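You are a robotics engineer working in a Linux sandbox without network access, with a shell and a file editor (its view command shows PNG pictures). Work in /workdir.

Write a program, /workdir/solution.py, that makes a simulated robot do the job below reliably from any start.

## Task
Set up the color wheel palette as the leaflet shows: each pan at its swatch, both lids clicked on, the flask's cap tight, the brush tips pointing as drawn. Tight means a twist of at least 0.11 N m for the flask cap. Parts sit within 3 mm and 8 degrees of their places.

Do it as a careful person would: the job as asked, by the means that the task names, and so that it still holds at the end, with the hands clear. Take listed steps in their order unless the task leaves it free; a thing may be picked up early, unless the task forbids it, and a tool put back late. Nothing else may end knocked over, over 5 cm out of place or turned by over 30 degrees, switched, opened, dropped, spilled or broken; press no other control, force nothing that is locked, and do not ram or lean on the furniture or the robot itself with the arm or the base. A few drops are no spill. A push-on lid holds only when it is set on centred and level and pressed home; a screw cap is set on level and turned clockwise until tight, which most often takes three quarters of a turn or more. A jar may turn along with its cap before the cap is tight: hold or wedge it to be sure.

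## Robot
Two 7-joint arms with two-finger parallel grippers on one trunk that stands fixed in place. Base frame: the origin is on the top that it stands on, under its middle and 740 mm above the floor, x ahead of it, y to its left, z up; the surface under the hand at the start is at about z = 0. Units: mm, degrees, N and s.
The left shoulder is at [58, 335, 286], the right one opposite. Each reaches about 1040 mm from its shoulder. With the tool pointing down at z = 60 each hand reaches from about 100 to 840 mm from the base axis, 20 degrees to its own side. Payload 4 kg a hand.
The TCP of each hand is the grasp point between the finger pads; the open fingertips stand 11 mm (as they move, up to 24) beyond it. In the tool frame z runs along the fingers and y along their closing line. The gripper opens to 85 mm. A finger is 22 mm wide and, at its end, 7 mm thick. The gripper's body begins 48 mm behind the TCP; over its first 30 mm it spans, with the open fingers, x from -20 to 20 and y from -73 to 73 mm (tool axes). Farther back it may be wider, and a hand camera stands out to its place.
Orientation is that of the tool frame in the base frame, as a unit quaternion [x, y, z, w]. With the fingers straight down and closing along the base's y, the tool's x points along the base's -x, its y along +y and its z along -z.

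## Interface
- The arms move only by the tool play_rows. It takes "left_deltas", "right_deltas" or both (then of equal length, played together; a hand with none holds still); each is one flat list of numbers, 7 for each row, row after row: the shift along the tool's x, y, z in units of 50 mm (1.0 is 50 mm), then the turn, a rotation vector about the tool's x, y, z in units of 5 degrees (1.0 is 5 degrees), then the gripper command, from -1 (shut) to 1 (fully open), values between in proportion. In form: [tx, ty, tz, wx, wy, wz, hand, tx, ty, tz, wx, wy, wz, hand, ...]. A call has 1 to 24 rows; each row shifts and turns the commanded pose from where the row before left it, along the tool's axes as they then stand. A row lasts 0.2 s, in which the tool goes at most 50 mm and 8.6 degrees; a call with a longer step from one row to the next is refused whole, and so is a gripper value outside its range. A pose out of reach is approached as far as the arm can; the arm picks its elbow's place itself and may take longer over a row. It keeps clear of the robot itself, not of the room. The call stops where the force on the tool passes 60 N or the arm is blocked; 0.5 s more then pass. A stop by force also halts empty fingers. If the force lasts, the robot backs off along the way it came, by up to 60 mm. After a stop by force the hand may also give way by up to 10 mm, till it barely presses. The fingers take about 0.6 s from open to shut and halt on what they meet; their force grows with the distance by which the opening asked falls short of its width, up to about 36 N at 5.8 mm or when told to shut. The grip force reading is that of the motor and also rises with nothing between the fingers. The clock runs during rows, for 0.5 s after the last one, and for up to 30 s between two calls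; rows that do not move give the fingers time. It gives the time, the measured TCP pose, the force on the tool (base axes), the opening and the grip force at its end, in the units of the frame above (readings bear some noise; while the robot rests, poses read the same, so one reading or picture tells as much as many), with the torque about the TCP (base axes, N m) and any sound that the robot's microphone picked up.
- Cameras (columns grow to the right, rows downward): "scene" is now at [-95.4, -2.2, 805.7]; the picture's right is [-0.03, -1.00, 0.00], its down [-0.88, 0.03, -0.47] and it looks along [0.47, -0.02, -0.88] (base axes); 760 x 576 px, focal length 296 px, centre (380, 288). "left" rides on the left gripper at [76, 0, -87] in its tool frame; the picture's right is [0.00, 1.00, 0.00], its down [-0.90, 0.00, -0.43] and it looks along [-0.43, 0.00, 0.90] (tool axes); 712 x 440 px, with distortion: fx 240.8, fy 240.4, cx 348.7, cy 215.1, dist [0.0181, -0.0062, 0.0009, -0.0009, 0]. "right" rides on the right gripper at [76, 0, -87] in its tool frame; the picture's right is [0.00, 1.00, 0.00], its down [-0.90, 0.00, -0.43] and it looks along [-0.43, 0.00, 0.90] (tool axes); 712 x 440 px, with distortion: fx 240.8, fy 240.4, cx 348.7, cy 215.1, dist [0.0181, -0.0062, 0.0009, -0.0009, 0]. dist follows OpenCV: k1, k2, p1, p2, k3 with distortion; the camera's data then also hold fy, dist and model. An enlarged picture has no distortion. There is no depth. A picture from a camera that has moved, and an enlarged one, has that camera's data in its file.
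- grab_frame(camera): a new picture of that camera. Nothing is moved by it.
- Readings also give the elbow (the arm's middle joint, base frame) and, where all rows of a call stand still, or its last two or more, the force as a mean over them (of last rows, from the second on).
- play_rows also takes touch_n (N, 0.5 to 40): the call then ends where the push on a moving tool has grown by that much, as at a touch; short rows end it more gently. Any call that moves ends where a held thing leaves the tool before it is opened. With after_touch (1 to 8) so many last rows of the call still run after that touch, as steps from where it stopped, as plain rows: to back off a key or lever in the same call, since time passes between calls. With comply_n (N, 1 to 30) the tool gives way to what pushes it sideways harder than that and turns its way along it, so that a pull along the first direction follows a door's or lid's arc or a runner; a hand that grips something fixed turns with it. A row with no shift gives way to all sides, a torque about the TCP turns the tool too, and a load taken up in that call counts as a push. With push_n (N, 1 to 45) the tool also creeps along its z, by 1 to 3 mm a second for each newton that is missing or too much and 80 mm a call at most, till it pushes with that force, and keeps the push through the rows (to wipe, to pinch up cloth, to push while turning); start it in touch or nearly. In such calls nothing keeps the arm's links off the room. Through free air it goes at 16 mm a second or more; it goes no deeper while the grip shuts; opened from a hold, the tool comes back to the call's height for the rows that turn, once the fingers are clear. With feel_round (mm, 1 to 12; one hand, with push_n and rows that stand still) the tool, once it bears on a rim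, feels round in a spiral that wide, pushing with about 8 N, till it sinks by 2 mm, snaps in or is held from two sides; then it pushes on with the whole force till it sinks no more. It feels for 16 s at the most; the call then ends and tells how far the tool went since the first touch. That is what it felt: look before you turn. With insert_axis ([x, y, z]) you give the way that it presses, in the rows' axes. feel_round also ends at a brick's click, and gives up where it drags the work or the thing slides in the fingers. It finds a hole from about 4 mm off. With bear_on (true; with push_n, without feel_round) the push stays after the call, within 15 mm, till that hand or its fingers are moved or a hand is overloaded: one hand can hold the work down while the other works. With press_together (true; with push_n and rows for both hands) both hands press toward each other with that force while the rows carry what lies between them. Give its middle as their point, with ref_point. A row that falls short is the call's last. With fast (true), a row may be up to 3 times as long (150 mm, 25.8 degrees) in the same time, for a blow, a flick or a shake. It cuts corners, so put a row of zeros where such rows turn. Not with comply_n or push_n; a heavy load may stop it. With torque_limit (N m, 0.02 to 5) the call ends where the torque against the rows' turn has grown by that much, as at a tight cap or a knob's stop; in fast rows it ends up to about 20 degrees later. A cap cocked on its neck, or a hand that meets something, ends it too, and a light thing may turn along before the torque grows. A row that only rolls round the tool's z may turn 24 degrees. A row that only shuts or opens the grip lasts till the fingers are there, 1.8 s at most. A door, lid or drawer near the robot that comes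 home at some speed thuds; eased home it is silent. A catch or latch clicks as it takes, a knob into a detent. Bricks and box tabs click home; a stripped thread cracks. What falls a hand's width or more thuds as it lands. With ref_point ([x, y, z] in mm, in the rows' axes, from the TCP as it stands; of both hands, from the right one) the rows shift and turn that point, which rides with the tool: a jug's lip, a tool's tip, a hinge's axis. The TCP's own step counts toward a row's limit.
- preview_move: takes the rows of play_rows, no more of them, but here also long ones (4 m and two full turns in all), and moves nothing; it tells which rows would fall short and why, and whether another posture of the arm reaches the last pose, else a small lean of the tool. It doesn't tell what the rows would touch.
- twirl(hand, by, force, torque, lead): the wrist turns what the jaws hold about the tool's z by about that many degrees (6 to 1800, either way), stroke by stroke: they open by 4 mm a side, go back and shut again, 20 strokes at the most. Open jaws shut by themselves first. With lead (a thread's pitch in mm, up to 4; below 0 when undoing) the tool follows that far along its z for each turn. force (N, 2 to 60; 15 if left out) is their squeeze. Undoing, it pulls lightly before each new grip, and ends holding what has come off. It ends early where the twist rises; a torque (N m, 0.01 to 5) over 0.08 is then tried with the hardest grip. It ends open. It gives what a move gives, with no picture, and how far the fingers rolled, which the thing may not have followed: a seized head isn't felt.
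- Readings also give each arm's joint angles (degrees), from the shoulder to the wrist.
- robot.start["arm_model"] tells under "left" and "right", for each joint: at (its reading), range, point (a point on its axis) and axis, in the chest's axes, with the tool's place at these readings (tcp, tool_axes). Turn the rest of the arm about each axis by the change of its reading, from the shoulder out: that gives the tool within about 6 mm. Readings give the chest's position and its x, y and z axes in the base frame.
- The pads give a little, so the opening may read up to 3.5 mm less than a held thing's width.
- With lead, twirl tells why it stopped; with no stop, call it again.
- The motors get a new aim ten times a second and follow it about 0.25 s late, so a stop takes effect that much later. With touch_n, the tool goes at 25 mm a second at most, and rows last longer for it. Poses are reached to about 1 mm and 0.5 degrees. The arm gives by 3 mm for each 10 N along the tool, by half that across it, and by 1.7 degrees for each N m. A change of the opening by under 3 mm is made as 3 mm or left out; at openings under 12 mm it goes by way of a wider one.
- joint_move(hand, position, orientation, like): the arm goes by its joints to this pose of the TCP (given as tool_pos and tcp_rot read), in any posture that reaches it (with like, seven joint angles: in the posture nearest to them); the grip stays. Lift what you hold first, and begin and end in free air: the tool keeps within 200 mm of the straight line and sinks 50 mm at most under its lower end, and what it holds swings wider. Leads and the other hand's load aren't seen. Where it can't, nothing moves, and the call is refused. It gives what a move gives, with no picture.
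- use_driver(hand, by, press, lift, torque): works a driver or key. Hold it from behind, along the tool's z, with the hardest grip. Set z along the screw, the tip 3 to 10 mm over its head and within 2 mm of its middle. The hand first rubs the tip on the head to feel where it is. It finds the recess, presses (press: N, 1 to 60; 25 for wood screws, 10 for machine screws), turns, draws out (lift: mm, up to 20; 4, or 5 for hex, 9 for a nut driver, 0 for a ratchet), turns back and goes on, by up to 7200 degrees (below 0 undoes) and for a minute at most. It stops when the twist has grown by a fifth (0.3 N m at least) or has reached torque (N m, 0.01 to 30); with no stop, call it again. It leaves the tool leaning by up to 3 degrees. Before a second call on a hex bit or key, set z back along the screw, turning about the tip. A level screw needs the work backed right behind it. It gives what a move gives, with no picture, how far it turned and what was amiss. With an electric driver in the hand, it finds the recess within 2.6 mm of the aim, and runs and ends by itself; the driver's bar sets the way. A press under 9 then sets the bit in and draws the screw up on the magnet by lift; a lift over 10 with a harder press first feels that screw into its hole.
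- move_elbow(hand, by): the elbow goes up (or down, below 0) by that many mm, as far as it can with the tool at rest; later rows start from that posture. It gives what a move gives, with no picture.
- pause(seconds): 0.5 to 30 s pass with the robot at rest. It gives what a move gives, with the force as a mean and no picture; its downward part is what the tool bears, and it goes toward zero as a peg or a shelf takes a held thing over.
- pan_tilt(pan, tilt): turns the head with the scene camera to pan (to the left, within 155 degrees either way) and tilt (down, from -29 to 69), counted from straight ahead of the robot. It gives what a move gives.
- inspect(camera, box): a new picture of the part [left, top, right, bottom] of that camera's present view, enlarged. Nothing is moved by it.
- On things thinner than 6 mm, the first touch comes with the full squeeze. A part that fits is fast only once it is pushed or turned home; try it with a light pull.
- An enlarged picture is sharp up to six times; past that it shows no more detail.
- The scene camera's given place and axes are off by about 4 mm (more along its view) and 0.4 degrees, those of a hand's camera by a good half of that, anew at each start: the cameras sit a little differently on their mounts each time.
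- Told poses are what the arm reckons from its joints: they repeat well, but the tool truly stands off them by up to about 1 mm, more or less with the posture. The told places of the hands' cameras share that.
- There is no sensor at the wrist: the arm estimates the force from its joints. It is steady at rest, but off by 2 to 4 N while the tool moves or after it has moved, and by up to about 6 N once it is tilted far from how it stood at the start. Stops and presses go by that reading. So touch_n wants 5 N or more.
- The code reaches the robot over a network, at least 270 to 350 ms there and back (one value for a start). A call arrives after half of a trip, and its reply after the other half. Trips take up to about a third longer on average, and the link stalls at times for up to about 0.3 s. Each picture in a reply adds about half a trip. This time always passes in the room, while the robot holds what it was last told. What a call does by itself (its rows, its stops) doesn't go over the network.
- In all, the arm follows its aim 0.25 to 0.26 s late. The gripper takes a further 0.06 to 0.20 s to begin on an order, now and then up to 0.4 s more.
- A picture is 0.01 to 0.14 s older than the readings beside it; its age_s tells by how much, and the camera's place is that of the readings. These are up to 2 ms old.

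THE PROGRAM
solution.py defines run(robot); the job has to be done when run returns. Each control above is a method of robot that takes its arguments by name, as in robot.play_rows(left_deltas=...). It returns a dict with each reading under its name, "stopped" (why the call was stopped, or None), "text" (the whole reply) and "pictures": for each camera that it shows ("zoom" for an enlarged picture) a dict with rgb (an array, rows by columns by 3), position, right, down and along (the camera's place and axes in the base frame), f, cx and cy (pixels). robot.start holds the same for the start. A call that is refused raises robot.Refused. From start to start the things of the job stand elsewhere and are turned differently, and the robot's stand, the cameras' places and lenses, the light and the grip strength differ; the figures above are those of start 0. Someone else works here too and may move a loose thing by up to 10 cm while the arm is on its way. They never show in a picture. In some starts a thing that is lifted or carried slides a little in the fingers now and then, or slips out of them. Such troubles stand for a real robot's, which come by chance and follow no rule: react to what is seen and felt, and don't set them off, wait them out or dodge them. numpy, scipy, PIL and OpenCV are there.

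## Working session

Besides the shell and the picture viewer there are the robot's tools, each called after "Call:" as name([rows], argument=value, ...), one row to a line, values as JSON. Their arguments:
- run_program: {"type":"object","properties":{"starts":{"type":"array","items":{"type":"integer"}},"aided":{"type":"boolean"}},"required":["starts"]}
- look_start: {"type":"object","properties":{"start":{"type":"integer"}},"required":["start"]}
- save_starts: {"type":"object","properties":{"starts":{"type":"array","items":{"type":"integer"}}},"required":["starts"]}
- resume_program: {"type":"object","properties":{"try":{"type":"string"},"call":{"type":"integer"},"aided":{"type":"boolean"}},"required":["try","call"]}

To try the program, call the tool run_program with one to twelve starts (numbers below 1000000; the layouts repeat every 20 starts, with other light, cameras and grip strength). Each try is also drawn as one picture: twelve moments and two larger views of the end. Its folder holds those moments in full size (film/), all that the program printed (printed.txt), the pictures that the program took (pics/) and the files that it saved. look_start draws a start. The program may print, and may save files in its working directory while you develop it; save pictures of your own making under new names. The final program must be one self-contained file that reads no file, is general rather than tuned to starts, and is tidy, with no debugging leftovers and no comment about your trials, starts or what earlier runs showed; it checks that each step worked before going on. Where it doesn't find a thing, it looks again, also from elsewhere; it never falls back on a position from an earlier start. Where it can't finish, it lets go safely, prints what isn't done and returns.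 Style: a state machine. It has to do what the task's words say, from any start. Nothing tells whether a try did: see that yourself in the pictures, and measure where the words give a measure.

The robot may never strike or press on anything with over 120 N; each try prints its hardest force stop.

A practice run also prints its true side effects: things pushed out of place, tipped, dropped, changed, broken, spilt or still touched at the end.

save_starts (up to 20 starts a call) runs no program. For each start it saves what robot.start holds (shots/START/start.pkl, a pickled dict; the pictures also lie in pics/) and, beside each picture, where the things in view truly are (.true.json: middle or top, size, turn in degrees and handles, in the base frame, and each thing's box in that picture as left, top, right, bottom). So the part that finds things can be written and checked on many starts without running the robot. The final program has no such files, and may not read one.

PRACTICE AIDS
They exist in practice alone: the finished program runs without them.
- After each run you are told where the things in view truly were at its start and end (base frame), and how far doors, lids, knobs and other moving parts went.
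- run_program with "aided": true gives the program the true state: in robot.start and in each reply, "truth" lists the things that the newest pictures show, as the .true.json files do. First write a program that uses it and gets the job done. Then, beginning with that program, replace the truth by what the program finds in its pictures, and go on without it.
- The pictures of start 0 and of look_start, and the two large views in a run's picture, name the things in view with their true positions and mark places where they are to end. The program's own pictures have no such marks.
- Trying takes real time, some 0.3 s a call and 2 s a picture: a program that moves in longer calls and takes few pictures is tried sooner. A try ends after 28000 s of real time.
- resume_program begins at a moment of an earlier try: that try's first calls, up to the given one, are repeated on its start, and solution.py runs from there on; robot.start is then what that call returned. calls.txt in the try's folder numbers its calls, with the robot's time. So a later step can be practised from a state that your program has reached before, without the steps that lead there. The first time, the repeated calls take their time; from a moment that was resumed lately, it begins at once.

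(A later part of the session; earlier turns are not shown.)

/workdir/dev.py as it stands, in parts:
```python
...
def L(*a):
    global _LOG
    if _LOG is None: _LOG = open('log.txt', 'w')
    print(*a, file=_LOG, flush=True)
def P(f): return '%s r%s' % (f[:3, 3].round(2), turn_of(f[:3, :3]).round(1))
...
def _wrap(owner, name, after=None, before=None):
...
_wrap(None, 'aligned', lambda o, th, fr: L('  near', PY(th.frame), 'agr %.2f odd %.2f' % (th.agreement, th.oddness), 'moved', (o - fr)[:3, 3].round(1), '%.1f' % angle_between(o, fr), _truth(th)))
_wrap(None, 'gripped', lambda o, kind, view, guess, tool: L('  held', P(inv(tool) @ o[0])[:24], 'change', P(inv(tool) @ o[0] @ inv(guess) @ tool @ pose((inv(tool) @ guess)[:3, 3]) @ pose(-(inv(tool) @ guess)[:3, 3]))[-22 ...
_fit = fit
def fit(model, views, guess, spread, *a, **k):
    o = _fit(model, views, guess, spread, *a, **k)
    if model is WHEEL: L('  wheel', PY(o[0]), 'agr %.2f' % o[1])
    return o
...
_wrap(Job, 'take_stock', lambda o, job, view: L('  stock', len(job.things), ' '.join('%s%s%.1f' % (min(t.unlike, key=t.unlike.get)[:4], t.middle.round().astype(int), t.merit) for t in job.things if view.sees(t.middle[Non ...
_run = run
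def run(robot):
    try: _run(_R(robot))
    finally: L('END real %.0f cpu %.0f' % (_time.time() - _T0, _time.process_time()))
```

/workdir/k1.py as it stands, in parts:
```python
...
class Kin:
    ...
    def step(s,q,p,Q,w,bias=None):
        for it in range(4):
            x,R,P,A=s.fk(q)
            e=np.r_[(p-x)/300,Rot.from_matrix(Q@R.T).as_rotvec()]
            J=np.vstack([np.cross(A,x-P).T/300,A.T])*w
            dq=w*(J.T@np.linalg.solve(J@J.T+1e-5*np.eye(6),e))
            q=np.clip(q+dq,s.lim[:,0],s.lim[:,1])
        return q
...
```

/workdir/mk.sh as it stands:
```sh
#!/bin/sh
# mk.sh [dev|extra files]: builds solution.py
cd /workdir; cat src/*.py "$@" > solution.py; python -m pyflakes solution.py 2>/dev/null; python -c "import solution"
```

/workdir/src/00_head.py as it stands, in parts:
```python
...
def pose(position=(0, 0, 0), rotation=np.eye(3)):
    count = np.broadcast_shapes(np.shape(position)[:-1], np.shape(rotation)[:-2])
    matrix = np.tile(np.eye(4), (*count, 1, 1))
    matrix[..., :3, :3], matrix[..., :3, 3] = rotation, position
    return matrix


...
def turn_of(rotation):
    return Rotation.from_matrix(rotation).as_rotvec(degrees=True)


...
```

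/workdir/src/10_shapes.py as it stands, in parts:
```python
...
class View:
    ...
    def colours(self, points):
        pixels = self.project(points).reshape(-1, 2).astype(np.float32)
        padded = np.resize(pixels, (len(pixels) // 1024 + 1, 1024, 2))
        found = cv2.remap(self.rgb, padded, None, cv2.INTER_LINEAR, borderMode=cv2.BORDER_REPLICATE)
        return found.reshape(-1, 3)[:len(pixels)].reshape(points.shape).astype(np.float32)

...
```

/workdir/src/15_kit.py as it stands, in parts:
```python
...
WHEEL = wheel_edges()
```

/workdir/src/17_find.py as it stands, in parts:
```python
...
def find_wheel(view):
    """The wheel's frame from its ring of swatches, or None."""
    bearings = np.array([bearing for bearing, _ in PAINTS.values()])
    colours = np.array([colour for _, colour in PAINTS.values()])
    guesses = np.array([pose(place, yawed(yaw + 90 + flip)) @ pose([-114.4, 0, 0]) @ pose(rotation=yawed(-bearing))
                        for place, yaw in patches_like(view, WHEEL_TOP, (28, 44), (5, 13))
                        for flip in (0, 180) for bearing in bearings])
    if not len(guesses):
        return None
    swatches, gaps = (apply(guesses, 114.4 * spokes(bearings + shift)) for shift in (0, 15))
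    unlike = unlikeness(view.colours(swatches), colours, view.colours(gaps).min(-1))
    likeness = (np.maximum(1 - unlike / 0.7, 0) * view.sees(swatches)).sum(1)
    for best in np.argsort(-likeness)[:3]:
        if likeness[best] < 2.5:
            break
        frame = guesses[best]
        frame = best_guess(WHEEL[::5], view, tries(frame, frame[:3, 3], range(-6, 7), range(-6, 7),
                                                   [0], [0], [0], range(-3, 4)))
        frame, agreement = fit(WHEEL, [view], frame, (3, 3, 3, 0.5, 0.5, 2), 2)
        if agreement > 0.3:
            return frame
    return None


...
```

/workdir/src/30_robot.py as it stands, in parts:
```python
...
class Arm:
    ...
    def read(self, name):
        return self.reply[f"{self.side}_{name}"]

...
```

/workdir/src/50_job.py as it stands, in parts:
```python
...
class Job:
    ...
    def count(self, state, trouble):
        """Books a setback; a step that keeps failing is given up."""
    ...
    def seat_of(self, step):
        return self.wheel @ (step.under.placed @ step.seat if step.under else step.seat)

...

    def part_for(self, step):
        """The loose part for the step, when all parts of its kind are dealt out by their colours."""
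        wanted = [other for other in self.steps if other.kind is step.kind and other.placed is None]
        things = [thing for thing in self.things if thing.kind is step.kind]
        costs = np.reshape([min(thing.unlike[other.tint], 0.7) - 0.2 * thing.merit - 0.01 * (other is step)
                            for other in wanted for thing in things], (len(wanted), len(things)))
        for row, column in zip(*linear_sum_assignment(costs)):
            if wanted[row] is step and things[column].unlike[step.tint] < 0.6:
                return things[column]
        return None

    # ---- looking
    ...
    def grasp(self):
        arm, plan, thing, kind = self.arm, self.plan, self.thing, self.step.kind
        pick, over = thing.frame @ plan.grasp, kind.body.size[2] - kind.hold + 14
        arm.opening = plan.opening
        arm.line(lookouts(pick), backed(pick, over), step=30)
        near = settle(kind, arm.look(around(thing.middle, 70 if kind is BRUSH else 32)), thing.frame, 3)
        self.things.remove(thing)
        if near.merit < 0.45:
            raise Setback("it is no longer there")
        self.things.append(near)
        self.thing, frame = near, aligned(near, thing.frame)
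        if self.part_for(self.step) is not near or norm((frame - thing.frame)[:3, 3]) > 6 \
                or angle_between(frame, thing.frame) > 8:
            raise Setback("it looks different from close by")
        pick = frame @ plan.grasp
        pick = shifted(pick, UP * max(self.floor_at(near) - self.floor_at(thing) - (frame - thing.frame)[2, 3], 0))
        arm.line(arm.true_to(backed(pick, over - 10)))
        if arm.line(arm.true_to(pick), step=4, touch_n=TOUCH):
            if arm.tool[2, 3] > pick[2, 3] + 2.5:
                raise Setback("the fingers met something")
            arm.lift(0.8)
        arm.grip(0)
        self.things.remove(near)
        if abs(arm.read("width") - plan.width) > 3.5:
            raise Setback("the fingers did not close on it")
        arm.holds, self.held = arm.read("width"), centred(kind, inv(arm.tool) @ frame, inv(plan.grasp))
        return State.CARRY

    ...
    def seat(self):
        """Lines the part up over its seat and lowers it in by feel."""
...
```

```bash
cd /workdir; grep -v '^   #' runs/012_start0/log.txt | grep -E 'GRASP|near|held|down|sits|SETBACK|END' | awk '!($0==p){print} {p=$0}' | sed -E 's/ r\[[0-9 -]* *change.*\] r\[/ dr[/; s/\(real.*//' | cut -c1-170 | sed -n 9,200p
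```

```text
== GRASP orange pan 
  near [420.63 257.53   6.38] yaw 90.8 tilt 0.0 agr 0.99 odd 0.15 moved [-0.1 -0.7  0.6] 0.2 vs orange who [ 0.6  0.5 -0.1]
  held [-1.14 -0.75 28.54] dr[-0.1 -4.1  0.2] d [-0.9  -0.75  0.13] agr 0.83
  held [-1.15 -0.33 28.92] dr[0.  2.6 0.1] d [-0.01  0.43  0.38] agr 0.78
  held [-3.16 -0.65 32.07] dr[ 0.  -2.  -0.1] d [-2.01 -0.32  3.15] agr 0.87
  held [-3.43 -0.74 32.06] dr[0.1 0.1 0.2] d [-0.27 -0.09 -0.01] agr 0.89
  down True [ 1.21  0.05 -0.54] r[-0.4  0.2 -0.3]
  sits orange pan True [0.63 0.01 0.74] yaw -2.7 tilt 0.0 agr 0.96 unlike 0.22
== GRASP ochre pan 
  near [241.12 247.45   6.41] yaw 3.2 tilt 0.0 agr 0.90 odd 0.05 moved [1.9 0.1 2.6] 2.5 vs ochre whol [ 1.1  0.4 -0.1]
  held [ 0.57 -0.14 28.88] dr[-0.   0.  -0.1] d [-0.54 -0.14  0.04] agr 0.82
  held [-0.04 -0.51 29.13] dr[-0.  -0.4  0.2] d [-0.61 -0.37  0.25] agr 0.71
  down True [-0.32 -0.18  1.89] r[ 0.1 -0.  -0.2]
  sits ochre pan True [0.55 0.05 0.88] yaw -0.3 tilt 0.0 agr 1.00 unlike 0.28
== GRASP lemon pan 
  near [297.5  283.44   6.62] yaw 174.6 tilt 0.0 agr 0.91 odd 0.03 moved [ 0.2 -0.  -0. ] 0.1 vs lemon whol [1.5 0.4 0.1]
  held [-0.47 -0.85 29.12] dr[ 0.  -2.3  0.3] d [-1.35 -0.85  0.23] agr 0.71
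  held [ 0.38 -0.29 29.6 ] dr[0.2 1.7 0.1] d [0.85 0.55 0.48] agr 0.99
  held [ 0.11 -0.47 29.67] dr[ 0.1 -0.2  0.1] d [-0.27 -0.18  0.07] agr 0.91
  held [ 0.07 -0.59 29.88] dr[ 0.  -0.  -0.2] d [-0.04 -0.11  0.21] agr 0.86
  down True [-0.37  0.2   1.35] r[-0.4 -0.4  0.2]
  sits lemon pan True [ 1.07 -0.2   0.76] yaw 0.4 tilt 0.0 agr 0.90 unlike 0.04
== GRASP turquoise pan 
  near [241.22 195.52   6.87] yaw 4.8 tilt 0.0 agr 0.91 odd 0.03 moved [0.5 0.6 1.2] 2.4 vs turquoise  [1.2 0.5 0.4]
  held [-5.47 -0.33 37.84] dr[-0.1 -2.7  0.2] d [-6.73 -0.33  9.07] agr 0.79
  held [-5.44 -0.31 37.13] dr[-0.  -1.3  0. ] d [ 0.03  0.02 -0.71] agr 0.83
  down True [ 0.21 -0.2  -2.29] r[-0.1  0.2 -0.1]
  sits turquoise pan False [-4.75 -0.19  3.02] yaw 0.0 tilt 5.5 agr 0.94 unlike 0.05
!! SETBACK VERIFY it does not sit in its seat
== GRASP turquoise pan 
  near [270.91  65.21  25.48] yaw 150.1 tilt 13.5 agr 1.00 odd 0.18 moved [ 0.3 -2.   4.7] 5.5 vs turquoise  [ 0.8  1.8 -0.2]
  held [-3.39  0.46 32.81] dr[ 0.4 -0.9 -0.5] d [-1.63  0.46 -0.38] agr 0.97
  held [-3.25  0.69 33.21] dr[ 0.3 -0.2 -0.2] d [0.14 0.23 0.4 ] agr 0.97
  down True [-1.07 -0.54 -0.69] r[0.3 0.4 0.1]
  sits turquoise pan True [ 0.59 -0.46  0.74] yaw -0.5 tilt 0.1 agr 1.00 unlike 0.11
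== GRASP ultramarine pan 
  near [364.22 247.79   6.63] yaw 179.6 tilt 0.0 agr 0.92 odd 0.21 moved [-0.6  0.5  0.6] 0.1 vs ultramarin [0.2 0.8 0.1]
  held [-1.05  0.61 28.2 ] dr[ 0.  -3.4  0. ] d [-2.08  0.61  0.23] agr 0.84
  held [-0.03  1.12 28.9 ] dr[-0.   2.7 -0. ] d [1.01 0.51 0.7 ] agr 0.86
  held [-0.59  0.87 29.06] dr[-0.1 -0.3 -0.1] d [-0.56 -0.25  0.15] agr 0.87
  down True [-0.88 -0.48  0.26] r[0.1 0.4 0.4]
  sits ultramarine pan True [ 0.56 -0.24  0.93] yaw 0.2 tilt 0.1 agr 0.97 unlike 0.12
== GRASP violet pan 
  near [205.   371.92   0.97] yaw 81.7 tilt 0.0 agr 1.00 odd 0.21 moved [-0.1  0.2 -1.9] 0.2 vs violet who [1.  0.9 0.5]
  held [-1.71  1.17 27.81] dr[-0.2 -1.6  0.4] d [-0.4   1.17  0.71] agr 0.64
  held [-1.47  1.02 28.03] dr[-0.2  0.8  0.2] d [ 0.24 -0.14  0.23] agr 0.92
  held [-2.21  0.81 28.19] dr[ 0.  -1.3 -0.1] d [-0.74 -0.21  0.16] agr 0.91
  held [-1.94  0.79 28.41] dr[ 0.   0.5 -0. ] d [ 0.27 -0.02  0.22] agr 0.94
  down False [ 0.05 -0.46  2.96] r[-0.3 -0.1 -0.2]
  held [-1.75  0.72 28.77] dr[-0.1  0.1  0.2] d [ 0.19 -0.07  0.36] agr 0.92
  held [-2.15  1.02 29.15] dr[ 0.1 -0.8 -0.1] d [-0.4   0.3   0.37] agr 0.90
  down True [-0.04  0.32  2.44] r[ 0.3 -0.  -0.2]
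  sits violet pan True [0.06 0.38 0.77] yaw -0.7 tilt 0.1 agr 1.00 unlike 0.26
== GRASP rose pan 
  near [349.4  190.27   6.98] yaw 63.6 tilt 0.1 agr 0.97 odd 0.26 moved [-0.8 -0.5 -0.4] 0.1 vs rose whole [0.4 0.3 0.5]
  held [-0.65  0.21 28.98] dr[-0.  -0.7  0.3] d [-0.49  0.21  0.26] agr 0.85
  held [-0.61  0.16 29.38] dr[ 0.  -0.3  0.1] d [ 0.03 -0.05  0.4 ] agr 0.85
  down True [-0.38  0.11  0.06] r[-0.1 -0.2  0. ]
  sits rose pan True [1.32 0.03 1.14] yaw -0.0 tilt 0.1 agr 1.00 unlike 0.27
== GRASP black pan 
  near [351.12 305.5    6.82] yaw 27.0 tilt 0.1 agr 0.94 odd 0.06 moved [-0.7 -0.1  1.2] 0.2 vs black whol [0.1 0.5 0.3]
  held [-1.71  0.23 28.33] dr[ 0.  -3.8 -0. ] d [-1.62  0.23  0.25] agr 0.96
  held [-1.28  0.51 29.39] dr[-0.   2.4 -0.1] d [0.43 0.28 1.06] agr 0.93
  held [-1.01  0.3  29.31] dr[-0.   0.6  0. ] d [ 0.27 -0.21 -0.08] agr 0.88
  down True [-0.05 -0.87 -0.31] r[ 0.1  0.1 -0.2]
  sits black pan True [-1.01 -0.63  0.68] yaw -0.2 tilt 0.2 agr 1.00 unlike 0.05
== GRASP gray pan 
  near [412.15 301.71   6.83] yaw 20.6 tilt 0.1 agr 0.94 odd 0.19 moved [-1.7 -2.5  3.6] 4.2 vs gray whole [0.1 0.7 0.3]
  held [-2.44 -0.41 29.28] dr[-0.1 -3.3  0.2] d [-2.01 -0.41  0.11] agr 0.82
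  held [-1.06  0.03 27.19] dr[ 0.  -2.1  0.5] d [ 1.38  0.43 -2.08] agr 0.82
  held [-3.79 -0.07 32.68] dr[0.  2.2 0.1] d [-2.73 -0.1   5.49] agr 0.92
  held [-3.34  0.35 32.6 ] dr[-0.   0.2 -0. ] d [ 0.45  0.42 -0.08] agr 0.93
  down True [ 0.08 -0.17  0.86] r[ 0.1 -0.1  0.3]
  sits gray pan True [0.14 0.09 1.12] yaw -0.0 tilt 0.2 agr 1.00 unlike 0.20
== GRASP umber pan 
  near [241.09 299.6    5.72] yaw 3.8 tilt 2.4 agr 1.00 odd 0.09 moved [ 2.5 -2.2  4. ] 5.3 vs umber whol [ 0.9  0.5 -0.8]
  held [-0.8   0.04 29.14] dr[ 0.   1.1 -0. ] d [0.13 0.04 0.2 ] agr 0.88
  held [-1.87 -0.57 29.5 ] dr[-0.  -1.3  0.1] d [-1.08 -0.61  0.36] agr 0.95
  held [-2.27 -0.48 29.88] dr[ 0.  -0.6  0. ] d [-0.39  0.09  0.38] agr 0.97
  down True [ 0.21 -0.28  0.85] r[ 0.   0.1 -0.5]
  sits umber pan True [-0.67  0.11  0.9 ] yaw -0.8 tilt 0.2 agr 1.00 unlike 0.22
== GRASP sap green pan 
  near [303.06 195.57   6.74] yaw 179.7 tilt 0.0 agr 0.92 odd 0.11 moved [0.4 0.6 1.1] 2.3 vs sap green  [1.1 0.6 0.2]
  held [-3.46 -0.46 31.2 ] dr[ 0.  -4.6  0. ] d [-3.83 -0.46  2.74] agr 0.96
  held [-2.96 -0.68 31.89] dr[0.  1.4 0.1] d [ 0.5  -0.22  0.69] agr 0.94
  down True [-0.3  -0.68  0.86] r[ 0.1 -0.  -0.1]
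  sits sap green pan True [ 0.05 -0.12  1.03] yaw 0.5 tilt 0.2 agr 1.00 unlike 0.24
== GRASP left cup 
  near [ 241.04 -219.27    6.41] yaw 96.7 tilt 0.0 agr 1.00 odd 0.42 moved [0.2 0.2 0.2] 0.0 vs dipper cup [1.  0.7 0.4]
!! SETBACK GRASP it looks different from close by
== GRASP left cup 
  near [ 155.92 -305.14    0.46] yaw 119.4 tilt 0.0 agr 1.00 odd 0.25 moved [0.3 0.1 0.1] 0.0 vs dipper cup [0.9 0.9 0.5]
  held [-6.28  0.67 35.86] dr[0.  0.2 0. ] d [0.64 0.67 0.19] agr 0.89
  held [-6.24  0.44 35.82] dr[-0. -0. -0.] d [ 0.03 -0.24 -0.05] agr 0.93
  down True [ 0.37 -0.04  1.11] r[ 0.1  0.2 -0. ]
  sits left cup True [0.4  0.09 0.82] yaw -0.0 tilt 0.1 agr 0.97 unlike 0.13
== GRASP right cup 
  near [ 240.66 -219.15    6.63] yaw 96.9 tilt 0.0 agr 1.00 odd 0.40 moved [-0.4  0.1  0.2] 0.0 vs dipper cup [0.7 0.9 0.6]
  held [-2.44 -0.01 36.36] dr[ 0.1 -0.   0. ] d [-0.11 -0.01  0.17] agr 0.99
  held [-2.59 -0.09 35.89] dr[0.1 0.1 0. ] d [-0.15 -0.08 -0.46] agr 0.99
  down True [ 0.33 -0.58  1.14] r[-0.4  0.  -0. ]
  sits right cup True [0.32 0.5  0.63] yaw 0.2 tilt 0.1 agr 0.99 unlike 0.37
== GRASP left cup's lid 
  near [ 313.71 -218.46    6.07] yaw 86.3 tilt 0.0 agr 0.94 odd 0.05 moved [-0.8  0.7  2.5] 0.0 
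!! SETBACK GRASP it looks different from close by
== GRASP left cup's lid 
  near [ 311.   -282.5     5.89] yaw 72.7 tilt 0.0 agr 0.94 odd 0.02 moved [-0.5  1.   1.5] 0.0 
  held [ 0.77  0.62 24.77] dr[-0.2 -0.3  0. ] d [-0.03  0.62 -0.34] agr 0.90
  held [ 0.68  0.79 25.01] dr[-0.2  0.   0. ] d [-0.09  0.17  0.25] agr 0.91
  down True [-0.06  0.12 -2.66] r[ 0.   0.2 -0.4]
  sits left cup's lid True [-1.36  0.44 -1.93] yaw -0.1 tilt 0.0 agr 0.98 unlike 0.06
== GRASP right cup's lid 
  near [ 314.45 -218.41    5.56] yaw 87.4 tilt 0.0 agr 0.92 odd 0.03 moved [ 0.7  0.1 -0.5] 0.0 
  held [ 0.03  0.31 24.48] dr[-0.1  0.4  0. ] d [-0.23  0.31 -0.36] agr 0.90
  held [-0.06  0.25 24.46] dr[-0.  -0.2  0. ] d [-0.08 -0.05 -0.02] agr 0.88
  held [-0.11  0.44 24.48] dr[-0.1 -0.   0. ] d [-0.05  0.18  0.01] agr 0.94
  held [ 0.    0.63 24.69] dr[-0.   0.1  0. ] d [0.11 0.19 0.21] agr 0.94
  down True [-0.06 -0.18 -1.27] r[ 0.3 -0.3 -0.2]
  sits right cup's lid True [-0.55  0.04 -3.13] yaw -0.6 tilt 0.5 agr 0.94 unlike 0.07
== GRASP flask 
  near [ 384.12 -218.44    6.47] yaw -177.1 tilt 0.0 agr 0.97 odd 0.14 moved [-0.   0.1  1.1] 0.2 vs square wat [ 1.1  1.5 -0. ]
  held [-0.25  0.58 49.01] dr[-0.1  0.6  0.1] d [-0.3   0.58  0.08] agr 0.93
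  held [-0.36  0.79 49.23] dr[-0.1 -0.3 -0. ] d [-0.11  0.21  0.23] agr 0.84
  held [-0.24  0.91 49.06] dr[-0.   0.1  0.1] d [ 0.12  0.12 -0.17] agr 0.83
  down True [-0.75  0.74  0.86] r[ 0.3  0.3 -0. ]
  sits flask True [ 0.41 -0.29  0.98] yaw -0.5 tilt 0.1 agr 0.89 unlike 0.12
== GRASP flask's cap 
  near [ 374.79 -320.24    6.18] yaw 157.9 tilt 0.0 agr 0.86 odd 0.16 moved [-0.7  1.6  2.4] 0.0 
  held [-0.54 -0.39 26.71] dr[-0.1 -0.2  0. ] d [-0.43 -0.39 -0.41] agr 0.89
  held [-0.38 -0.59 26.9 ] dr[-0.   0.2  0. ] d [ 0.16 -0.2   0.19] agr 0.89
  down True [-0.3   0.03  0.24] r[-0.2  0.4 -0.1]
  sits flask's cap True [-1.26  0.19 -7.52] yaw 0.5 tilt 0.1 agr 0.93 unlike 0.08
== GRASP green brush 
  near [ 486.36 -238.49   13.18] yaw -90.3 tilt 0.0 agr 0.83 odd 0.10 moved [-2.9 -1.7  0.9] 0.1 
  held [ 3.02  0.32 18.31] dr[-0.  -3.3  0.4] d [ 3.27  0.32 -2.01] agr 0.96
  held [ 2.3   0.38 18.49] dr[ 0.  -0.6 -0.1] d [-0.72  0.06  0.18] agr 0.98
  held [ 2.62  0.16 18.76] dr[ 0.   0.1 -0.1] d [ 0.33 -0.23  0.27] agr 0.94
  down True [ 0.08 -0.08 -1.54] r[ 0.3 -0.3  0.2]
  sits green brush True [-0.51  0.23 -0.44] yaw 0.1 tilt 0.0 agr 0.98 unlike 0.11
== GRASP red brush 
  near [ 446.33 -240.4    11.6 ] yaw -90.2 tilt 0.0 agr 0.80 odd 0.02 moved [-1.9 -3.5 -0.3] 0.1 vs red travel [ 1.3 12.6 -6.4]
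  held [-3.33  0.01 18.52] dr[0.  1.7 0.2] d [-3.72  0.01 -1.38] agr 1.00
  held [-3.55  0.17 18.17] dr[-0.  -0.  -0.1] d [-0.22  0.16 -0.35] agr 0.98
  down True [ 0.61  0.18 -1.01] r[-0.2  0.3 -0.1]
  sits red brush True [-0.13  0.07 -0.59] yaw 0.2 tilt 0.1 agr 0.78 unlike 0.00
END real 531 cpu 55
```

```bash
cd /workdir; grep -n -A14 -E '== (PRESS|SCREW)' runs/012_start0/log.txt | cut -c1-520 | grep -v -E 'plan|CHOOSE|APPROACH'
```

```text
841:== PRESS left cup's lid (real 343 cpu 47)
842-   #414 play_rows r n1  p[340.6, 69.7, 89.0] F[-0.8, -1.7, -0.3] w48.8 t652 
843-   #415 play_rows r n1  p[340.4, 69.9, 88.3] F[-1.0, -1.8, -0.6] w0.0 t653 
844-   #416 play_rows r n1  p[342.4, 71.2, 82.2] F[-0.5, -0.5, 0.2] w0.0 t654 
845-   #417 play_rows r n18 {'touch_n': 36.0} p[342.2, 70.8, 76.4] F[-1.4, -0.9, 2.5] w0.0 t659 stopped in row 18 (right hand): the force on the tool changed by as much as was asked; the commanded pose now lies on the row's line, as far along as the tool got
846-   #418 play_rows r n1  p[341.8, 70.3, 87.1] F[-2.1, 0.8, -2.5] w0.0 t660 
847-   #419 play_rows r n1  p[341.7, 70.5, 87.5] F[-2.1, 0.9, -2.4] w56.0 t662 
848-== VERIFY left cup's lid (real 349 cpu 47)
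849-   #420 play_rows r n1  p[341.5, 70.9, 109.9] F[-1.1, -0.6, -0.8] w56.0 t662 
850-   #421 inspect right [243, 146, 449, 273]
851-  wheel [340.61  24.56  22.68] yaw -0.2 tilt 0.0 agr 0.98
852-  sits left cup's lid True [-1.36  0.44 -1.93] yaw -0.1 tilt 0.0 agr 0.98 unlike 0.06
--
899:== PRESS right cup's lid (real 370 cpu 49)
900-   #445 play_rows r n1  p[341.9, -20.7, 90.2] F[-0.1, -0.5, -1.8] w49.2 t697 
901-   #446 play_rows r n1  p[341.5, -20.8, 89.8] F[-0.1, -0.4, -2.2] w0.0 t699 
902-   #447 play_rows r n1  p[340.5, -20.9, 83.5] F[-2.5, -0.2, -2.4] w0.0 t700 
903-   #448 play_rows r n18 {'touch_n': 36.0} p[341.0, -19.5, 74.9] F[-2.7, -0.8, 2.3] w0.0 t704 heard: snap | stopped in row 18 (right hand): the force on the tool changed by as much as was asked; the commanded pose now lies on the row's line, as far along as the tool got
904-   #449 play_rows r n1  p[341.1, -20.5, 85.7] F[-1.5, -0.8, -0.9] w0.0 t705 
905-   #450 play_rows r n1  p[341.0, -20.3, 85.6] F[-1.6, -0.3, -0.5] w56.8 t707 
906-== VERIFY right cup's lid (real 375 cpu 49)
907-   #451 play_rows r n1  p[341.0, -20.5, 108.9] F[-2.1, -0.7, -1.0] w56.8 t708 
908-   #452 inspect right [247, 148, 453, 275]
909-  wheel [341.16  25.05  22.62] yaw -0.1 tilt 0.1 agr 0.95
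910-  sits right cup's lid True [-0.55  0.04 -3.13] yaw -0.6 tilt 0.5 agr 0.94 unlike 0.07
--
989:== SCREW flask's cap (real 409 cpu 53)
990-   #491 twirl r n0  p[339.5, 23.4, 99.6] F[-1.2, -1.2, 0.6] w42.0 t829 fingers rolled: 720.0 | strokes: 6
991-   #492 twirl r n0  p[339.3, 24.5, 98.9] F[0.7, -1.0, -0.7] w41.6 t870 fingers rolled: 349.0 | strokes: 5 | stopped: the twist at the wrist rose to the torque asked for
992-   #493 play_rows r n1  p[339.3, 24.6, 98.9] F[0.6, -1.0, -0.6] w41.6 t870 
993-== VERIFY flask's cap (real 493 cpu 53)
994-   #494 play_rows r n1  p[339.5, 23.7, 122.5] F[-1.2, -1.2, -0.4] w41.6 t872 
995-   #495 inspect right [234, 149, 460, 289]
996-  wheel [341.63  25.09  22.74] yaw 0.1 tilt 0.1 agr 0.91
997-  sits flask's cap True [-1.26  0.19 -7.52] yaw 0.5 tilt 0.1 agr 0.93 unlike 0.08
1001-   #496 play_rows r n2  p[339.4, 24.0, 162.1] F[-0.2, -2.7, 0.3] w41.6 t874 
1002-   #497 play_rows r n1  p[339.4, 24.1, 161.9] F[-0.2, -2.7, 0.5] w85.2 t875 
1003-   #498 joint_move r n0  p[489.3, -236.3, 164.0] F[-0.8, -0.7, -1.2] w85.2 t880 
```

```bash
cd /workdir; grep -n -B16 -E '== PRESS left' runs/012_start0/log.txt | cut -c1-230; grep -n -B1 -E '^  held' runs/012_start0/log.txt | grep inspect | head -14 | tr -s ' ' | cut -d' ' -f2 | tr '\n' ' '; ls runs/012_start0/pics | sed -n 40,60p | tr '\n' ' '
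```

```text
825-   #407 play_rows r n15  p[342.7, 70.3, 94.0] F[-0.6, -3.2, -0.7] w42.0 t644 
826-== SEAT left cup's lid (real 337 cpu 47)
827-   #408 inspect right [236, 158, 453, 292]
828-  held [ 0.77  0.62 24.77] r[16 change .34] r[-0.2 -0.3  0. ] d [-0.03  0.62 -0.34] agr 0.90
829-  wheel [340.44  24.4   22.69] yaw -0.2 tilt 0.0 agr 0.89
830-  off seat [ 1.15 -1.82 25.52] r[-0.3  0.4 -0.3]
831-   #409 play_rows r n1  p[339.9, 69.9, 76.8] F[0.0, -1.2, -0.7] w42.0 t645 
832-   #410 play_rows r n3  p[341.3, 70.0, 73.3] F[-0.5, -1.4, -1.2] w42.0 t647 
833-   #411 inspect right [237, 168, 455, 303]
834-  held [ 0.68  0.79 25.01] r[16 change .25] r[-0.2  0.   0. ] d [-0.09  0.17  0.25] agr 0.91
835-  wheel [340.58  24.64  23.  ] yaw -0.2 tilt 0.1 agr 0.84
836-  off seat [ 0.   -0.78  4.24] r[ 0.   0.2 -0.5]
837-   #412 play_rows r n7 {'touch_n': 7.0} p[340.5, 70.4, 66.4] F[-2.6, -1.7, 1.4] w42.0 t650 
838-  down True [-0.06  0.12 -2.66] r[ 0.   0.2 -0.4]
839-  down True [-0.06  0.12 -2.66] r[ 0.   0.2 -0.4]
840-   #413 play_rows r n1  p[340.2, 70.4, 65.1] F[-2.8, -1.8, -0.7] w48.8 t651 heard: snap
841:== PRESS left cup's lid (real 343 cpu 47)
#48 #51 #54 #70 #73 #76 #79 #95 #98 #114 #117 #120 #123 #139 036_zoom.png 037_zoom.json 037_zoom.png 038_zoom.json 038_zoom.png 039_zoom.json 039_zoom.png 042_zoom.json 042_zoom.png 044_zoom.json 044_zoom.png 047_zoom.json 047_zoom.png 049_zoom.json 049_zoom.png 052_zoom.json 052_zoom.png 059_zoom.json 059_zoom.png 063_zoom.json 063_zoom.png 
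```

```bash
cd /workdir; df -h . | tail -1; du -sh runs/012_start0; python - <<'E'
def sub(f,a,b):
    s=open(f).read(); assert s.count(a)==1,(f,a,s.count(a)); open(f,'w').write(s.replace(a,b))
sub('src/17_find.py','''        frame, agreement = fit(WHEEL, [view], frame, (3, 3, 3, 0.5, 0.5, 2), 2)
''','''        for tilt in (0.1, 0.5):
            frame, agreement = fit(WHEEL, [view], frame, (3, 3, 5, tilt, tilt, 2), 2)
''')
sub('src/50_job.py','''    def part_for(self, step):
        """The loose part for the step, when all parts of its kind are dealt out by their colours."""''','''    def parts_for(self, step):
        """The loose parts that suit the step, when all of their kind are dealt out by their colours."""''')
sub('src/50_job.py','''        for row, column in zip(*linear_sum_assignment(costs)):
            if wanted[row] is step and things[column].unlike[step.tint] < 0.6:
                return things[column]
        return None
''','''        return [things[column] for row, column in zip(*linear_sum_assignment(costs))
                if wanted[row].tint == step.tint and things[column].unlike[step.tint] < 0.6]

    def part_for(self, step):
        """Of the parts that suit the step, the nearest to the spot or else to its seat."""
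        place = self.seat_of(step)[:3, 3] if self.spot is None else self.spot
        return min(self.parts_for(step), key=lambda thing: norm(thing.middle - place), default=None)
''')
sub('src/50_job.py','''min(thing.unlike[other.tint], 0.7) - 0.2 * thing.merit - 0.01 * (other is step)
''','''min(thing.unlike[other.tint], 0.7) - 0.2 * thing.merit
''')
sub('src/50_job.py','if self.part_for(self.step) is not near or norm','if near not in self.parts_for(self.step) or norm')
s=open('dev.py').read()
s=s.replace("_run = run\n","""_REC = []; _ZOOMS = [0]
def _looked(view, cam, frame, points, tiles=(1, 1), blinds=()):
    n = tiles[0] * tiles[1]
    view.rec = dict(zooms=list(range(_ZOOMS[0], _ZOOMS[0] + n)), mount=cam.mount, blinds=[(b.frame, b.size, b.corner) for b in blinds], truth=_TRUTH.get('now'), call=_N[0])
    _ZOOMS[0] += n
_wrap(Camera, 'look', _looked)
_wrap(None, 'gripped', lambda o, kind, view, guess, tool: _REC.append(dict(what='held', kind=kind.name, view=view.rec, guess=guess, tool=tool, out=o, step=_JOB[0].step.name)))
_wrap(Job, 'run', before=lambda job: _JOB.__setitem__(0, job))
_wrap(Job, 'sits', lambda o, job, step, view: _REC.append(dict(what='sits', kind=step.kind.name, view=view.rec, seat=job.seat_of(step), out=(o[0].frame, o[0].agreement), step=step.name, wheel=job.wheel)))
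_wrap(Job, 'take_stock', lambda o, job, view: _REC.append(dict(what='stock', view=view.rec, wheel=job.wheel, things=[(t.kind.name, t.frame) for t in job.things])))
_settle = settle
def settle(kind, view, near, scope=1, *a, **k):
    o = _settle(kind, view, near, scope, *a, **k)
    if scope == 3: _REC.append(dict(what='near', kind=kind.name, view=view.rec, guess=near, out=(o.frame, o.agreement), step=_JOB[0].step.name))
    return o
_run = run
""").replace("    finally: L(","    finally: _pickle.dump(_REC, open('rec.pkl', 'wb')); L(")
s=s.replace("""P(inv(tool) @ o[0])[:24], 'change', P(inv(tool) @ o[0] @ inv(guess) @ tool @ pose((inv(tool) @ guess)[:3, 3]) @ pose(-(inv(tool) @ guess)[:3, 3]))[-22:],""","""(inv(tool) @ o[0])[:3, 3].round(2), 'dr', turn_of((inv(tool) @ o[0] @ inv(guess) @ tool)[:3, :3]).round(1),""")
open('dev.py','w').write(s)
E
./mk.sh dev.py
```

```text
/dev/vda        252G  2.0G   80G   3% /
63M	runs/012_start0
```

Call:
run_program(starts=[1,2,3,4,5,7], aided=true)

```text
start 1: the program ran to its end; ended at 1128 s after 628 calls; force stops 0; side effects: none; picture: runs/013_start1/film.png
truly, at the start (base frame, mm): lemon whole pan middle [252.0, 347.0, 12.0], turned 4.0 degrees; ochre whole pan middle [190.0, 347.0, 12.0], turned 3.0 degrees; orange whole pan middle [376.0, 347.0, 12.0], turned -3.0 degrees; scarlet whole pan middle [376.0, 295.0, 12.0], turned -6.0 degrees; rose whole pan middle [314.0, 295.0, 12.0], turned 0.0 degrees; violet whole pan middle [257.0, 439.0, 9.0], turned -26.0 degrees; ultramarine whole pan middle [314.0, 347.0, 12.0], turned 0.0 degrees; turquoise whole pan middle [190.0, 295.0, 12.0], turned 5.0 degrees; sap green whole pan middle [252.0, 295.0, 12.0], turned 0.0 degrees; umber whole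 pan middle [193.0, 433.0, 11.0], turned -54.0 degrees; gray whole pan middle [376.0, 399.0, 12.0], turned 1.0 degrees; black whole pan middle [314.0, 399.0, 12.0], turned 2.0 degrees; dipper cup middle [299.0, -292.0, 12.0], turned 69.0 degrees; dipper cup middle [59.0, -176.0, 12.0], turned -143.0 degrees; square water flask middle [333.0, -120.0, 33.0], turned -87.0 degrees; red travel brush middle [395.0, -153.0, 23.0], turned -160.0 degrees
truly, at the end (base frame, mm): lemon whole pan middle [378.0, 123.0, 29.0], turned 0.0 degrees; ochre whole pan middle [366.0, 79.0, 29.0], turned -30.0 degrees; orange whole pan middle [334.0, 46.0, 29.0], turned -60.0 degrees; scarlet whole pan middle [290.0, 35.0, 29.0], turned 91.0 degrees; rose whole pan middle [246.0, 47.0, 29.0], turned 60.0 degrees; violet whole pan middle [214.0, 79.0, 29.0], turned -149.0 degrees; ultramarine whole pan middle [202.0, 123.0, 29.0], turned 0.0 degrees; turquoise whole pan middle [214.0, 167.0, 29.0], turned -30.0 degrees; sap green whole pan middle [246.0, 199.0, 29.0], turned -60.0 degrees; umber whole pan middle [290.0, 211.0, 29.0], turned 89.0 degrees; gray whole pan middle [334.0, 198.0, 29.0], turned 60.0 degrees; black whole pan middle [367.0, 167.0, 29.0], turned 29.0 degrees; dipper cup middle [290.0, 77.0, 35.0], turned 71.0 degrees; square water flask middle [290.0, 123.0, 50.0], turned -90.0 degrees; red travel brush middle [279.0, -18.0, 35.0], turned 47.0 degrees; green travel brush middle [280.0, -48.0, 35.0], turned 26.0 degrees
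ochre pan, seat: it does not go into its seat
turquoise pan, seat: it does not go into its seat
turquoise pan, grasp: it is no longer there
umber pan, verify: it does not sit in its seat
red brush, verify: it does not sit in its seat
The palette is set up.

start 2: the program ran to its end; ended at 1456 s after 767 calls; force stops 0; side effects: none; picture: runs/013_start2/film.png
truly, at the start (base frame, mm): lemon whole pan middle [315.0, 294.0, 12.0], turned -16.0 degrees; ochre whole pan middle [240.0, 297.0, 12.0], turned 3.0 degrees; orange whole pan middle [426.0, 297.0, 12.0], turned -3.0 degrees; scarlet whole pan middle [426.0, 245.0, 12.0], turned -6.0 degrees; rose whole pan middle [364.0, 245.0, 12.0], turned 0.0 degrees; violet whole pan middle [278.0, 422.0, 6.0], turned 163.0 degrees; ultramarine whole pan middle [364.0, 297.0, 12.0], turned 0.0 degrees; turquoise whole pan middle [240.0, 245.0, 12.0], turned 5.0 degrees; sap green whole pan middle [302.0, 245.0, 12.0], turned 0.0 degrees; umber whole pan middle [217.0, 386.0, 10.0], turned -46.0 degrees; gray whole pan middle [444.0, 356.0, 12.0], turned -172.0 degrees; black whole pan middle [354.0, 355.0, 12.0], turned -167.0 degrees; dipper cup middle [115.0, -161.0, 12.0], turned 63.0 degrees; dipper cup middle [110.0, -252.0, 12.0], turned 102.0 degrees; square water flask middle [383.0, -170.0, 33.0], turned -87.0 degrees; red travel brush middle [445.0, -203.0, 23.0], turned -156.0 degrees
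truly, at the end (base frame, mm): lemon whole pan middle [428.0, 73.0, 29.0], turned 0.0 degrees; ochre whole pan middle [416.0, 29.0, 29.0], turned -30.0 degrees; orange whole pan middle [384.0, -4.0, 29.0], turned -60.0 degrees; scarlet whole pan middle [341.0, -14.0, 29.0], turned 90.0 degrees; rose whole pan middle [297.0, -3.0, 29.0], turned 60.0 degrees; violet whole pan middle [264.0, 29.0, 29.0], turned -150.0 degrees; ultramarine whole pan middle [251.0, 73.0, 29.0], turned 0.0 degrees; turquoise whole pan middle [267.0, 116.0, 31.0], turned -30.0 degrees; sap green whole pan middle [296.0, 150.0, 29.0], turned -60.0 degrees; umber whole pan middle [339.0, 161.0, 29.0], turned -90.0 degrees; gray whole pan middle [384.0, 150.0, 29.0], turned -120.0 degrees; black whole pan middle [417.0, 117.0, 29.0], turned -150.0 degrees; dipper cup middle [340.0, 27.0, 35.0], turned 95.0 degrees; square water flask middle [340.0, 73.0, 50.0], turned -91.0 degrees; red travel brush middle [328.0, -68.0, 35.0], turned 61.0 degrees; green travel brush middle [324.0, -97.0, 35.0], turned -90.0 degrees
orange pan, verify: it does not sit in its seat
orange pan, grasp: it looks different from close by
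ochre pan, seat: it does not go into its seat
turquoise pan, verify: it does not sit in its seat
turquoise pan, approach: the fingers cannot get at it
turquoise pan, approach: the fingers cannot get at it
turquoise pan, approach: the fingers cannot get at it
turquoise pan, approach: the fingers cannot get at it
turquoise pan, approach: the fingers cannot get at it
turquoise pan, approach: the fingers cannot get at it
turquoise pan, approach: the fingers cannot get at it
violet pan, verify: it does not sit in its seat
violet pan, verify: it does not sit in its seat
violet pan, grasp: stopped in row 1 (right hand): the held thing left the tool; the commanded pose is now the measured one
violet pan, grasp: it looks different from close by
rose pan, grasp: it looks different from close by
umber pan, grasp: it is no longer there
red brush, approach: it is not seen twice in one place
red brush, approach: it is not seen twice in one place
red brush, verify: it does not sit in its seat
red brush, grasp: it looks different from close by
red brush, grasp: it looks different from close by
Not done: turquoise pan.

start 3: the program ran to its end; ended at 1203 s after 687 calls; force stops 0; side effects: none; picture: runs/013_start3/film.png
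truly, at the start (base frame, mm): lemon whole pan middle [250.0, 317.0, 12.0], turned 159.0 degrees; ochre whole pan middle [190.0, 297.0, 12.0], turned 3.0 degrees; orange whole pan middle [407.0, 302.0, 12.0], turned 17.0 degrees; scarlet whole pan middle [389.0, 248.0, 12.0], turned -32.0 degrees; rose whole pan middle [314.0, 245.0, 12.0], turned 0.0 degrees; violet whole pan middle [260.0, 388.0, 10.0], turned 40.0 degrees; ultramarine whole pan middle [314.0, 297.0, 12.0], turned 0.0 degrees; turquoise whole pan middle [190.0, 245.0, 12.0], turned 5.0 degrees; sap green whole pan middle [252.0, 245.0, 12.0], turned 0.0 degrees; umber whole pan middle [190.0, 349.0, 12.0], turned 4.0 degrees; gray whole pan middle [376.0, 349.0, 12.0], turned 1.0 degrees; black whole pan middle [314.0, 349.0, 12.0], turned 2.0 degrees; dipper cup middle [97.0, -167.0, 12.0], turned -128.0 degrees; dipper cup middle [95.0, -245.0, 12.0], turned 176.0 degrees; square water flask middle [333.0, -170.0, 33.0], turned -87.0 degrees; red travel brush middle [395.0, -203.0, 23.0], turned -160.0 degrees
truly, at the end (base frame, mm): lemon whole pan middle [378.0, 73.0, 29.0], turned -180.0 degrees; ochre whole pan middle [366.0, 28.0, 29.0], turned -30.0 degrees; orange whole pan middle [334.0, -3.0, 29.0], turned -60.0 degrees; scarlet whole pan middle [290.0, -16.0, 29.0], turned -90.0 degrees; rose whole pan middle [246.0, -2.0, 29.0], turned 60.0 degrees; violet whole pan middle [214.0, 30.0, 29.0], turned -150.0 degrees; ultramarine whole pan middle [203.0, 73.0, 29.0], turned 0.0 degrees; turquoise whole pan middle [214.0, 118.0, 29.0], turned -30.0 degrees; sap green whole pan middle [246.0, 150.0, 29.0], turned -61.0 degrees; umber whole pan middle [291.0, 161.0, 29.0], turned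 -90.0 degrees; gray whole pan middle [334.0, 149.0, 29.0], turned 60.0 degrees; black whole pan middle [367.0, 117.0, 29.0], turned 30.0 degrees; dipper cup middle [290.0, 27.0, 35.0], turned 177.0 degrees; square water flask middle [290.0, 73.0, 50.0], turned -89.0 degrees; red travel brush middle [279.0, -67.0, 35.0], turned -90.0 degrees; green travel brush middle [282.0, -98.0, 35.0], turned 22.0 degrees
ochre pan, seat: it does not go into its seat
turquoise pan, seat: it does not go into its seat
turquoise pan, seat: it does not go into its seat
rose pan, grasp: it is no longer there
rose pan, verify: it does not sit in its seat
rose pan, approach: the fingers cannot get at it
rose pan, approach: the fingers cannot get at it
rose pan, approach: the fingers cannot get at it
rose pan, approach: the fingers cannot get at it
rose pan, approach: the fingers cannot get at it
rose pan, approach: the fingers cannot get at it
right cup's lid, grasp: the fingers did not close on it
right cup's lid, grasp: the fingers did not close on it
green brush, grasp: it looks different from close by
Not done: rose pan.

start 4: the program ran to its end; ended at 940 s after 526 calls; force stops 0; side effects: none; picture: runs/013_start4/film.png
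truly, at the start (base frame, mm): lemon whole pan middle [302.0, 247.0, 12.0], turned 4.0 degrees; ochre whole pan middle [240.0, 247.0, 12.0], turned 3.0 degrees; orange whole pan middle [426.0, 247.0, 12.0], turned -3.0 degrees; scarlet whole pan middle [426.0, 195.0, 12.0], turned -6.0 degrees; rose whole pan middle [364.0, 195.0, 12.0], turned 0.0 degrees; violet whole pan middle [313.0, 299.0, 12.0], turned -177.0 degrees; ultramarine whole pan middle [379.0, 248.0, 12.0], turned -55.0 degrees; turquoise whole pan middle [240.0, 195.0, 12.0], turned 5.0 degrees; sap green whole pan middle [302.0, 195.0, 12.0], turned 0.0 degrees; umber whole pan middle [255.0, 337.0, 9.0], turned 178.0 degrees; gray whole pan middle [426.0, 299.0, 12.0], turned 1.0 degrees; black whole pan middle [377.0, 298.0, 12.0], turned -64.0 degrees; dipper cup middle [240.0, -220.0, 18.0], turned -90.0 degrees; dipper cup middle [201.0, -279.0, 17.0], turned 67.0 degrees; square water flask middle [383.0, -220.0, 33.0], turned -87.0 degrees; red travel brush middle [445.0, -253.0, 23.0], turned -161.0 degrees
truly, at the end (base frame, mm): lemon whole pan middle [428.0, 23.0, 29.0], turned 0.0 degrees; ochre whole pan middle [416.0, -21.0, 29.0], turned -30.0 degrees; orange whole pan middle [384.0, -53.0, 29.0], turned -60.0 degrees; scarlet whole pan middle [340.0, -65.0, 29.0], turned -90.0 degrees; rose whole pan middle [297.0, -53.0, 29.0], turned 59.0 degrees; violet whole pan middle [264.0, -21.0, 29.0], turned -150.0 degrees; ultramarine whole pan middle [251.0, 22.0, 29.0], turned 0.0 degrees; turquoise whole pan middle [264.0, 67.0, 29.0], turned -32.0 degrees; sap green whole pan middle [297.0, 99.0, 29.0], turned -60.0 degrees; umber whole pan middle [341.0, 111.0, 29.0],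 turned 90.0 degrees; gray whole pan middle [385.0, 100.0, 29.0], turned 60.0 degrees; black whole pan middle [415.0, 67.0, 29.0], turned -150.0 degrees; dipper cup middle [341.0, 69.0, 35.0], turned -58.0 degrees; dipper cup middle [340.0, -24.0, 35.0], turned 67.0 degrees; square water flask middle [340.0, 23.0, 50.0], turned -90.0 degrees; red travel brush middle [328.0, -118.0, 35.0], turned 57.0 degrees
scarlet pan, grasp: it is no longer there
gray pan, grasp: it looks different from close by
umber pan, grasp: the fingers did not close on it
red brush, verify: it does not sit in its seat
The palette is set up.

start 5: the program ran to its end; ended at 1197 s after 661 calls; force stops 0; side effects: none; picture: runs/013_start5/film.png
truly, at the start (base frame, mm): lemon whole pan middle [278.0, 157.0, 12.0], turned 78.0 degrees; ochre whole pan middle [210.0, 160.0, 12.0], turned -172.0 degrees; orange whole pan middle [426.0, 147.0, 12.0], turned -3.0 degrees; scarlet whole pan middle [418.0, 78.0, 12.0], turned 103.0 degrees; rose whole pan middle [375.0, 88.0, 12.0], turned 117.0 degrees; violet whole pan middle [283.0, 269.0, 6.0], turned 85.0 degrees; ultramarine whole pan middle [364.0, 147.0, 12.0], turned 0.0 degrees; turquoise whole pan middle [240.0, 95.0, 12.0], turned 5.0 degrees; sap green whole pan middle [302.0, 95.0, 12.0], turned 0.0 degrees; umber whole pan middle [173.0, 220.0, 6.0], turned 150.0 degrees; gray whole pan middle [426.0, 199.0, 12.0], turned 1.0 degrees; black whole pan middle [364.0, 199.0, 12.0], turned 2.0 degrees; dipper cup middle [201.0, -321.0, 17.0], turned -55.0 degrees; square water flask middle [383.0, -320.0, 33.0], turned -87.0 degrees; red travel brush middle [445.0, -353.0, 23.0], turned -155.0 degrees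; green travel brush middle [485.0, -356.0, 23.0], turned -95.0 degrees
truly, at the end (base frame, mm): lemon whole pan middle [428.0, -77.0, 29.0], turned 0.0 degrees; ochre whole pan middle [417.0, -121.0, 29.0], turned 150.0 degrees; orange whole pan middle [383.0, -153.0, 29.0], turned -60.0 degrees; scarlet whole pan middle [340.0, -165.0, 29.0], turned 90.0 degrees; rose whole pan middle [297.0, -153.0, 29.0], turned 60.0 degrees; violet whole pan middle [263.0, -121.0, 29.0], turned 30.0 degrees; ultramarine whole pan middle [253.0, -77.0, 29.0], turned 0.0 degrees; turquoise whole pan middle [264.0, -33.0, 29.0], turned -30.0 degrees; sap green whole pan middle [296.0, 0.0, 29.0], turned -60.0 degrees; umber whole pan middle [340.0, 11.0, 29.0], turned 89.0 degrees; gray whole pan middle [384.0, -1.0, 29.0], turned 60.0 degrees; black whole pan middle [417.0, -33.0, 29.0], turned 29.0 degrees; dipper cup middle [340.0, -123.0, 35.0], turned -111.0 degrees; square water flask middle [340.0, -77.0, 50.0], turned -89.0 degrees; red travel brush middle [329.0, -218.0, 35.0], turned -90.0 degrees; green travel brush middle [330.0, -247.0, 35.0], turned 27.0 degrees
scarlet pan, approach: no hand can bring it to its place
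scarlet pan, grasp: it is no longer there
ochre pan, seat: it has slid too far in the fingers
lemon pan, seat: it does not go into its seat
rose pan, verify: it does not sit in its seat
rose pan, grasp: it looks different from close by
gray pan, grasp: it looks different from close by
sap green pan, verify: it does not sit in its seat
left cup, grasp: it looks different from close by
green brush, grasp: it looks different from close by
green brush, grasp: it looks different from close by
The palette is set up.

start 7: the program ran to its end; ended at 1800 s after 1029 calls; force stops 0; side effects: none; picture: runs/013_start7/film.png
truly, at the start (base frame, mm): lemon whole pan middle [302.0, 347.0, 12.0], turned 4.0 degrees; ochre whole pan middle [240.0, 347.0, 12.0], turned 3.0 degrees; orange whole pan middle [426.0, 347.0, 12.0], turned -3.0 degrees; scarlet whole pan middle [445.0, 280.0, 12.0], turned 121.0 degrees; rose whole pan middle [373.0, 300.0, 12.0], turned 57.0 degrees; violet whole pan middle [281.0, 440.0, 9.0], turned 115.0 degrees; ultramarine whole pan middle [364.0, 347.0, 12.0], turned 0.0 degrees; turquoise whole pan middle [240.0, 295.0, 12.0], turned 5.0 degrees; sap green whole pan middle [302.0, 295.0, 12.0], turned 0.0 degrees; gray whole pan middle [426.0, 399.0, 12.0], turned 1.0 degrees; black whole pan middle [364.0, 399.0, 12.0], turned 2.0 degrees; dipper cup middle [90.0, -125.0, 12.0], turned -145.0 degrees; dipper cup middle [100.0, -204.0, 12.0], turned 63.0 degrees; square water flask middle [383.0, -120.0, 33.0], turned -87.0 degrees; red travel brush middle [445.0, -153.0, 23.0], turned -155.0 degrees; green travel brush middle [485.0, -156.0, 23.0], turned -95.0 degrees
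truly, at the end (base frame, mm): lemon whole pan middle [428.0, 122.0, 29.0], turned 0.0 degrees; ochre whole pan middle [417.0, 79.0, 29.0], turned -30.0 degrees; orange whole pan middle [385.0, 46.0, 29.0], turned -60.0 degrees; scarlet whole pan middle [341.0, 34.0, 29.0], turned 90.0 degrees; rose whole pan middle [297.0, 46.0, 29.0], turned 61.0 degrees; violet whole pan middle [267.0, 80.0, 31.0], turned 30.0 degrees; ultramarine whole pan middle [253.0, 123.0, 29.0], turned -1.0 degrees; turquoise whole pan middle [264.0, 167.0, 29.0], turned -30.0 degrees; sap green whole pan middle [297.0, 199.0, 29.0], turned -59.0 degrees; gray whole pan middle [384.0, 199.0, 29.0], turned 60.0 degrees; black whole pan middle [417.0, 167.0, 29.0], turned 30.0 degrees; dipper cup middle [341.0, 77.0, 35.0], turned 56.0 degrees; square water flask middle [341.0, 123.0, 50.0], turned -89.0 degrees; red travel brush middle [329.0, -18.0, 35.0], turned 7.0 degrees; green travel brush middle [332.0, -48.0, 35.0], turned 22.0 degrees; dipper lid middle [341.0, 169.0, 45.0], turned 83.0 degrees
ochre pan, seat: it does not go into its seat
ochre pan, seat: it does not go into its seat
ochre pan, seat: it does not go into its seat
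turquoise pan, seat: it does not go into its seat
turquoise pan, seat: it does not go into its seat
turquoise pan, seat: it does not go into its seat
violet pan, grasp: it looks different from close by
violet pan, grasp: it looks different from close by
violet pan, verify: it does not sit in its seat
violet pan, approach: the fingers cannot get at it
violet pan, approach: the fingers cannot get at it
violet pan, approach: the fingers cannot get at it
violet pan, approach: the fingers cannot get at it
violet pan, approach: the fingers cannot get at it
rose pan, verify: it does not sit in its seat
rose pan, grasp: the fingers did not close on it
rose pan, recover: stopped in row 2 (left hand): the held thing left the tool; the commanded pose is now the measured one
black pan, seat: it does not go into its seat
black pan, carry: it slipped out of the fingers
umber pan, seat: it does not go into its seat
a view is left out: a pose is out of reach
umber pan, search: it was not found
a view is left out: there is no clear way for the arm
umber pan, search: it was not found
Not done: violet pan, umber pan.
```

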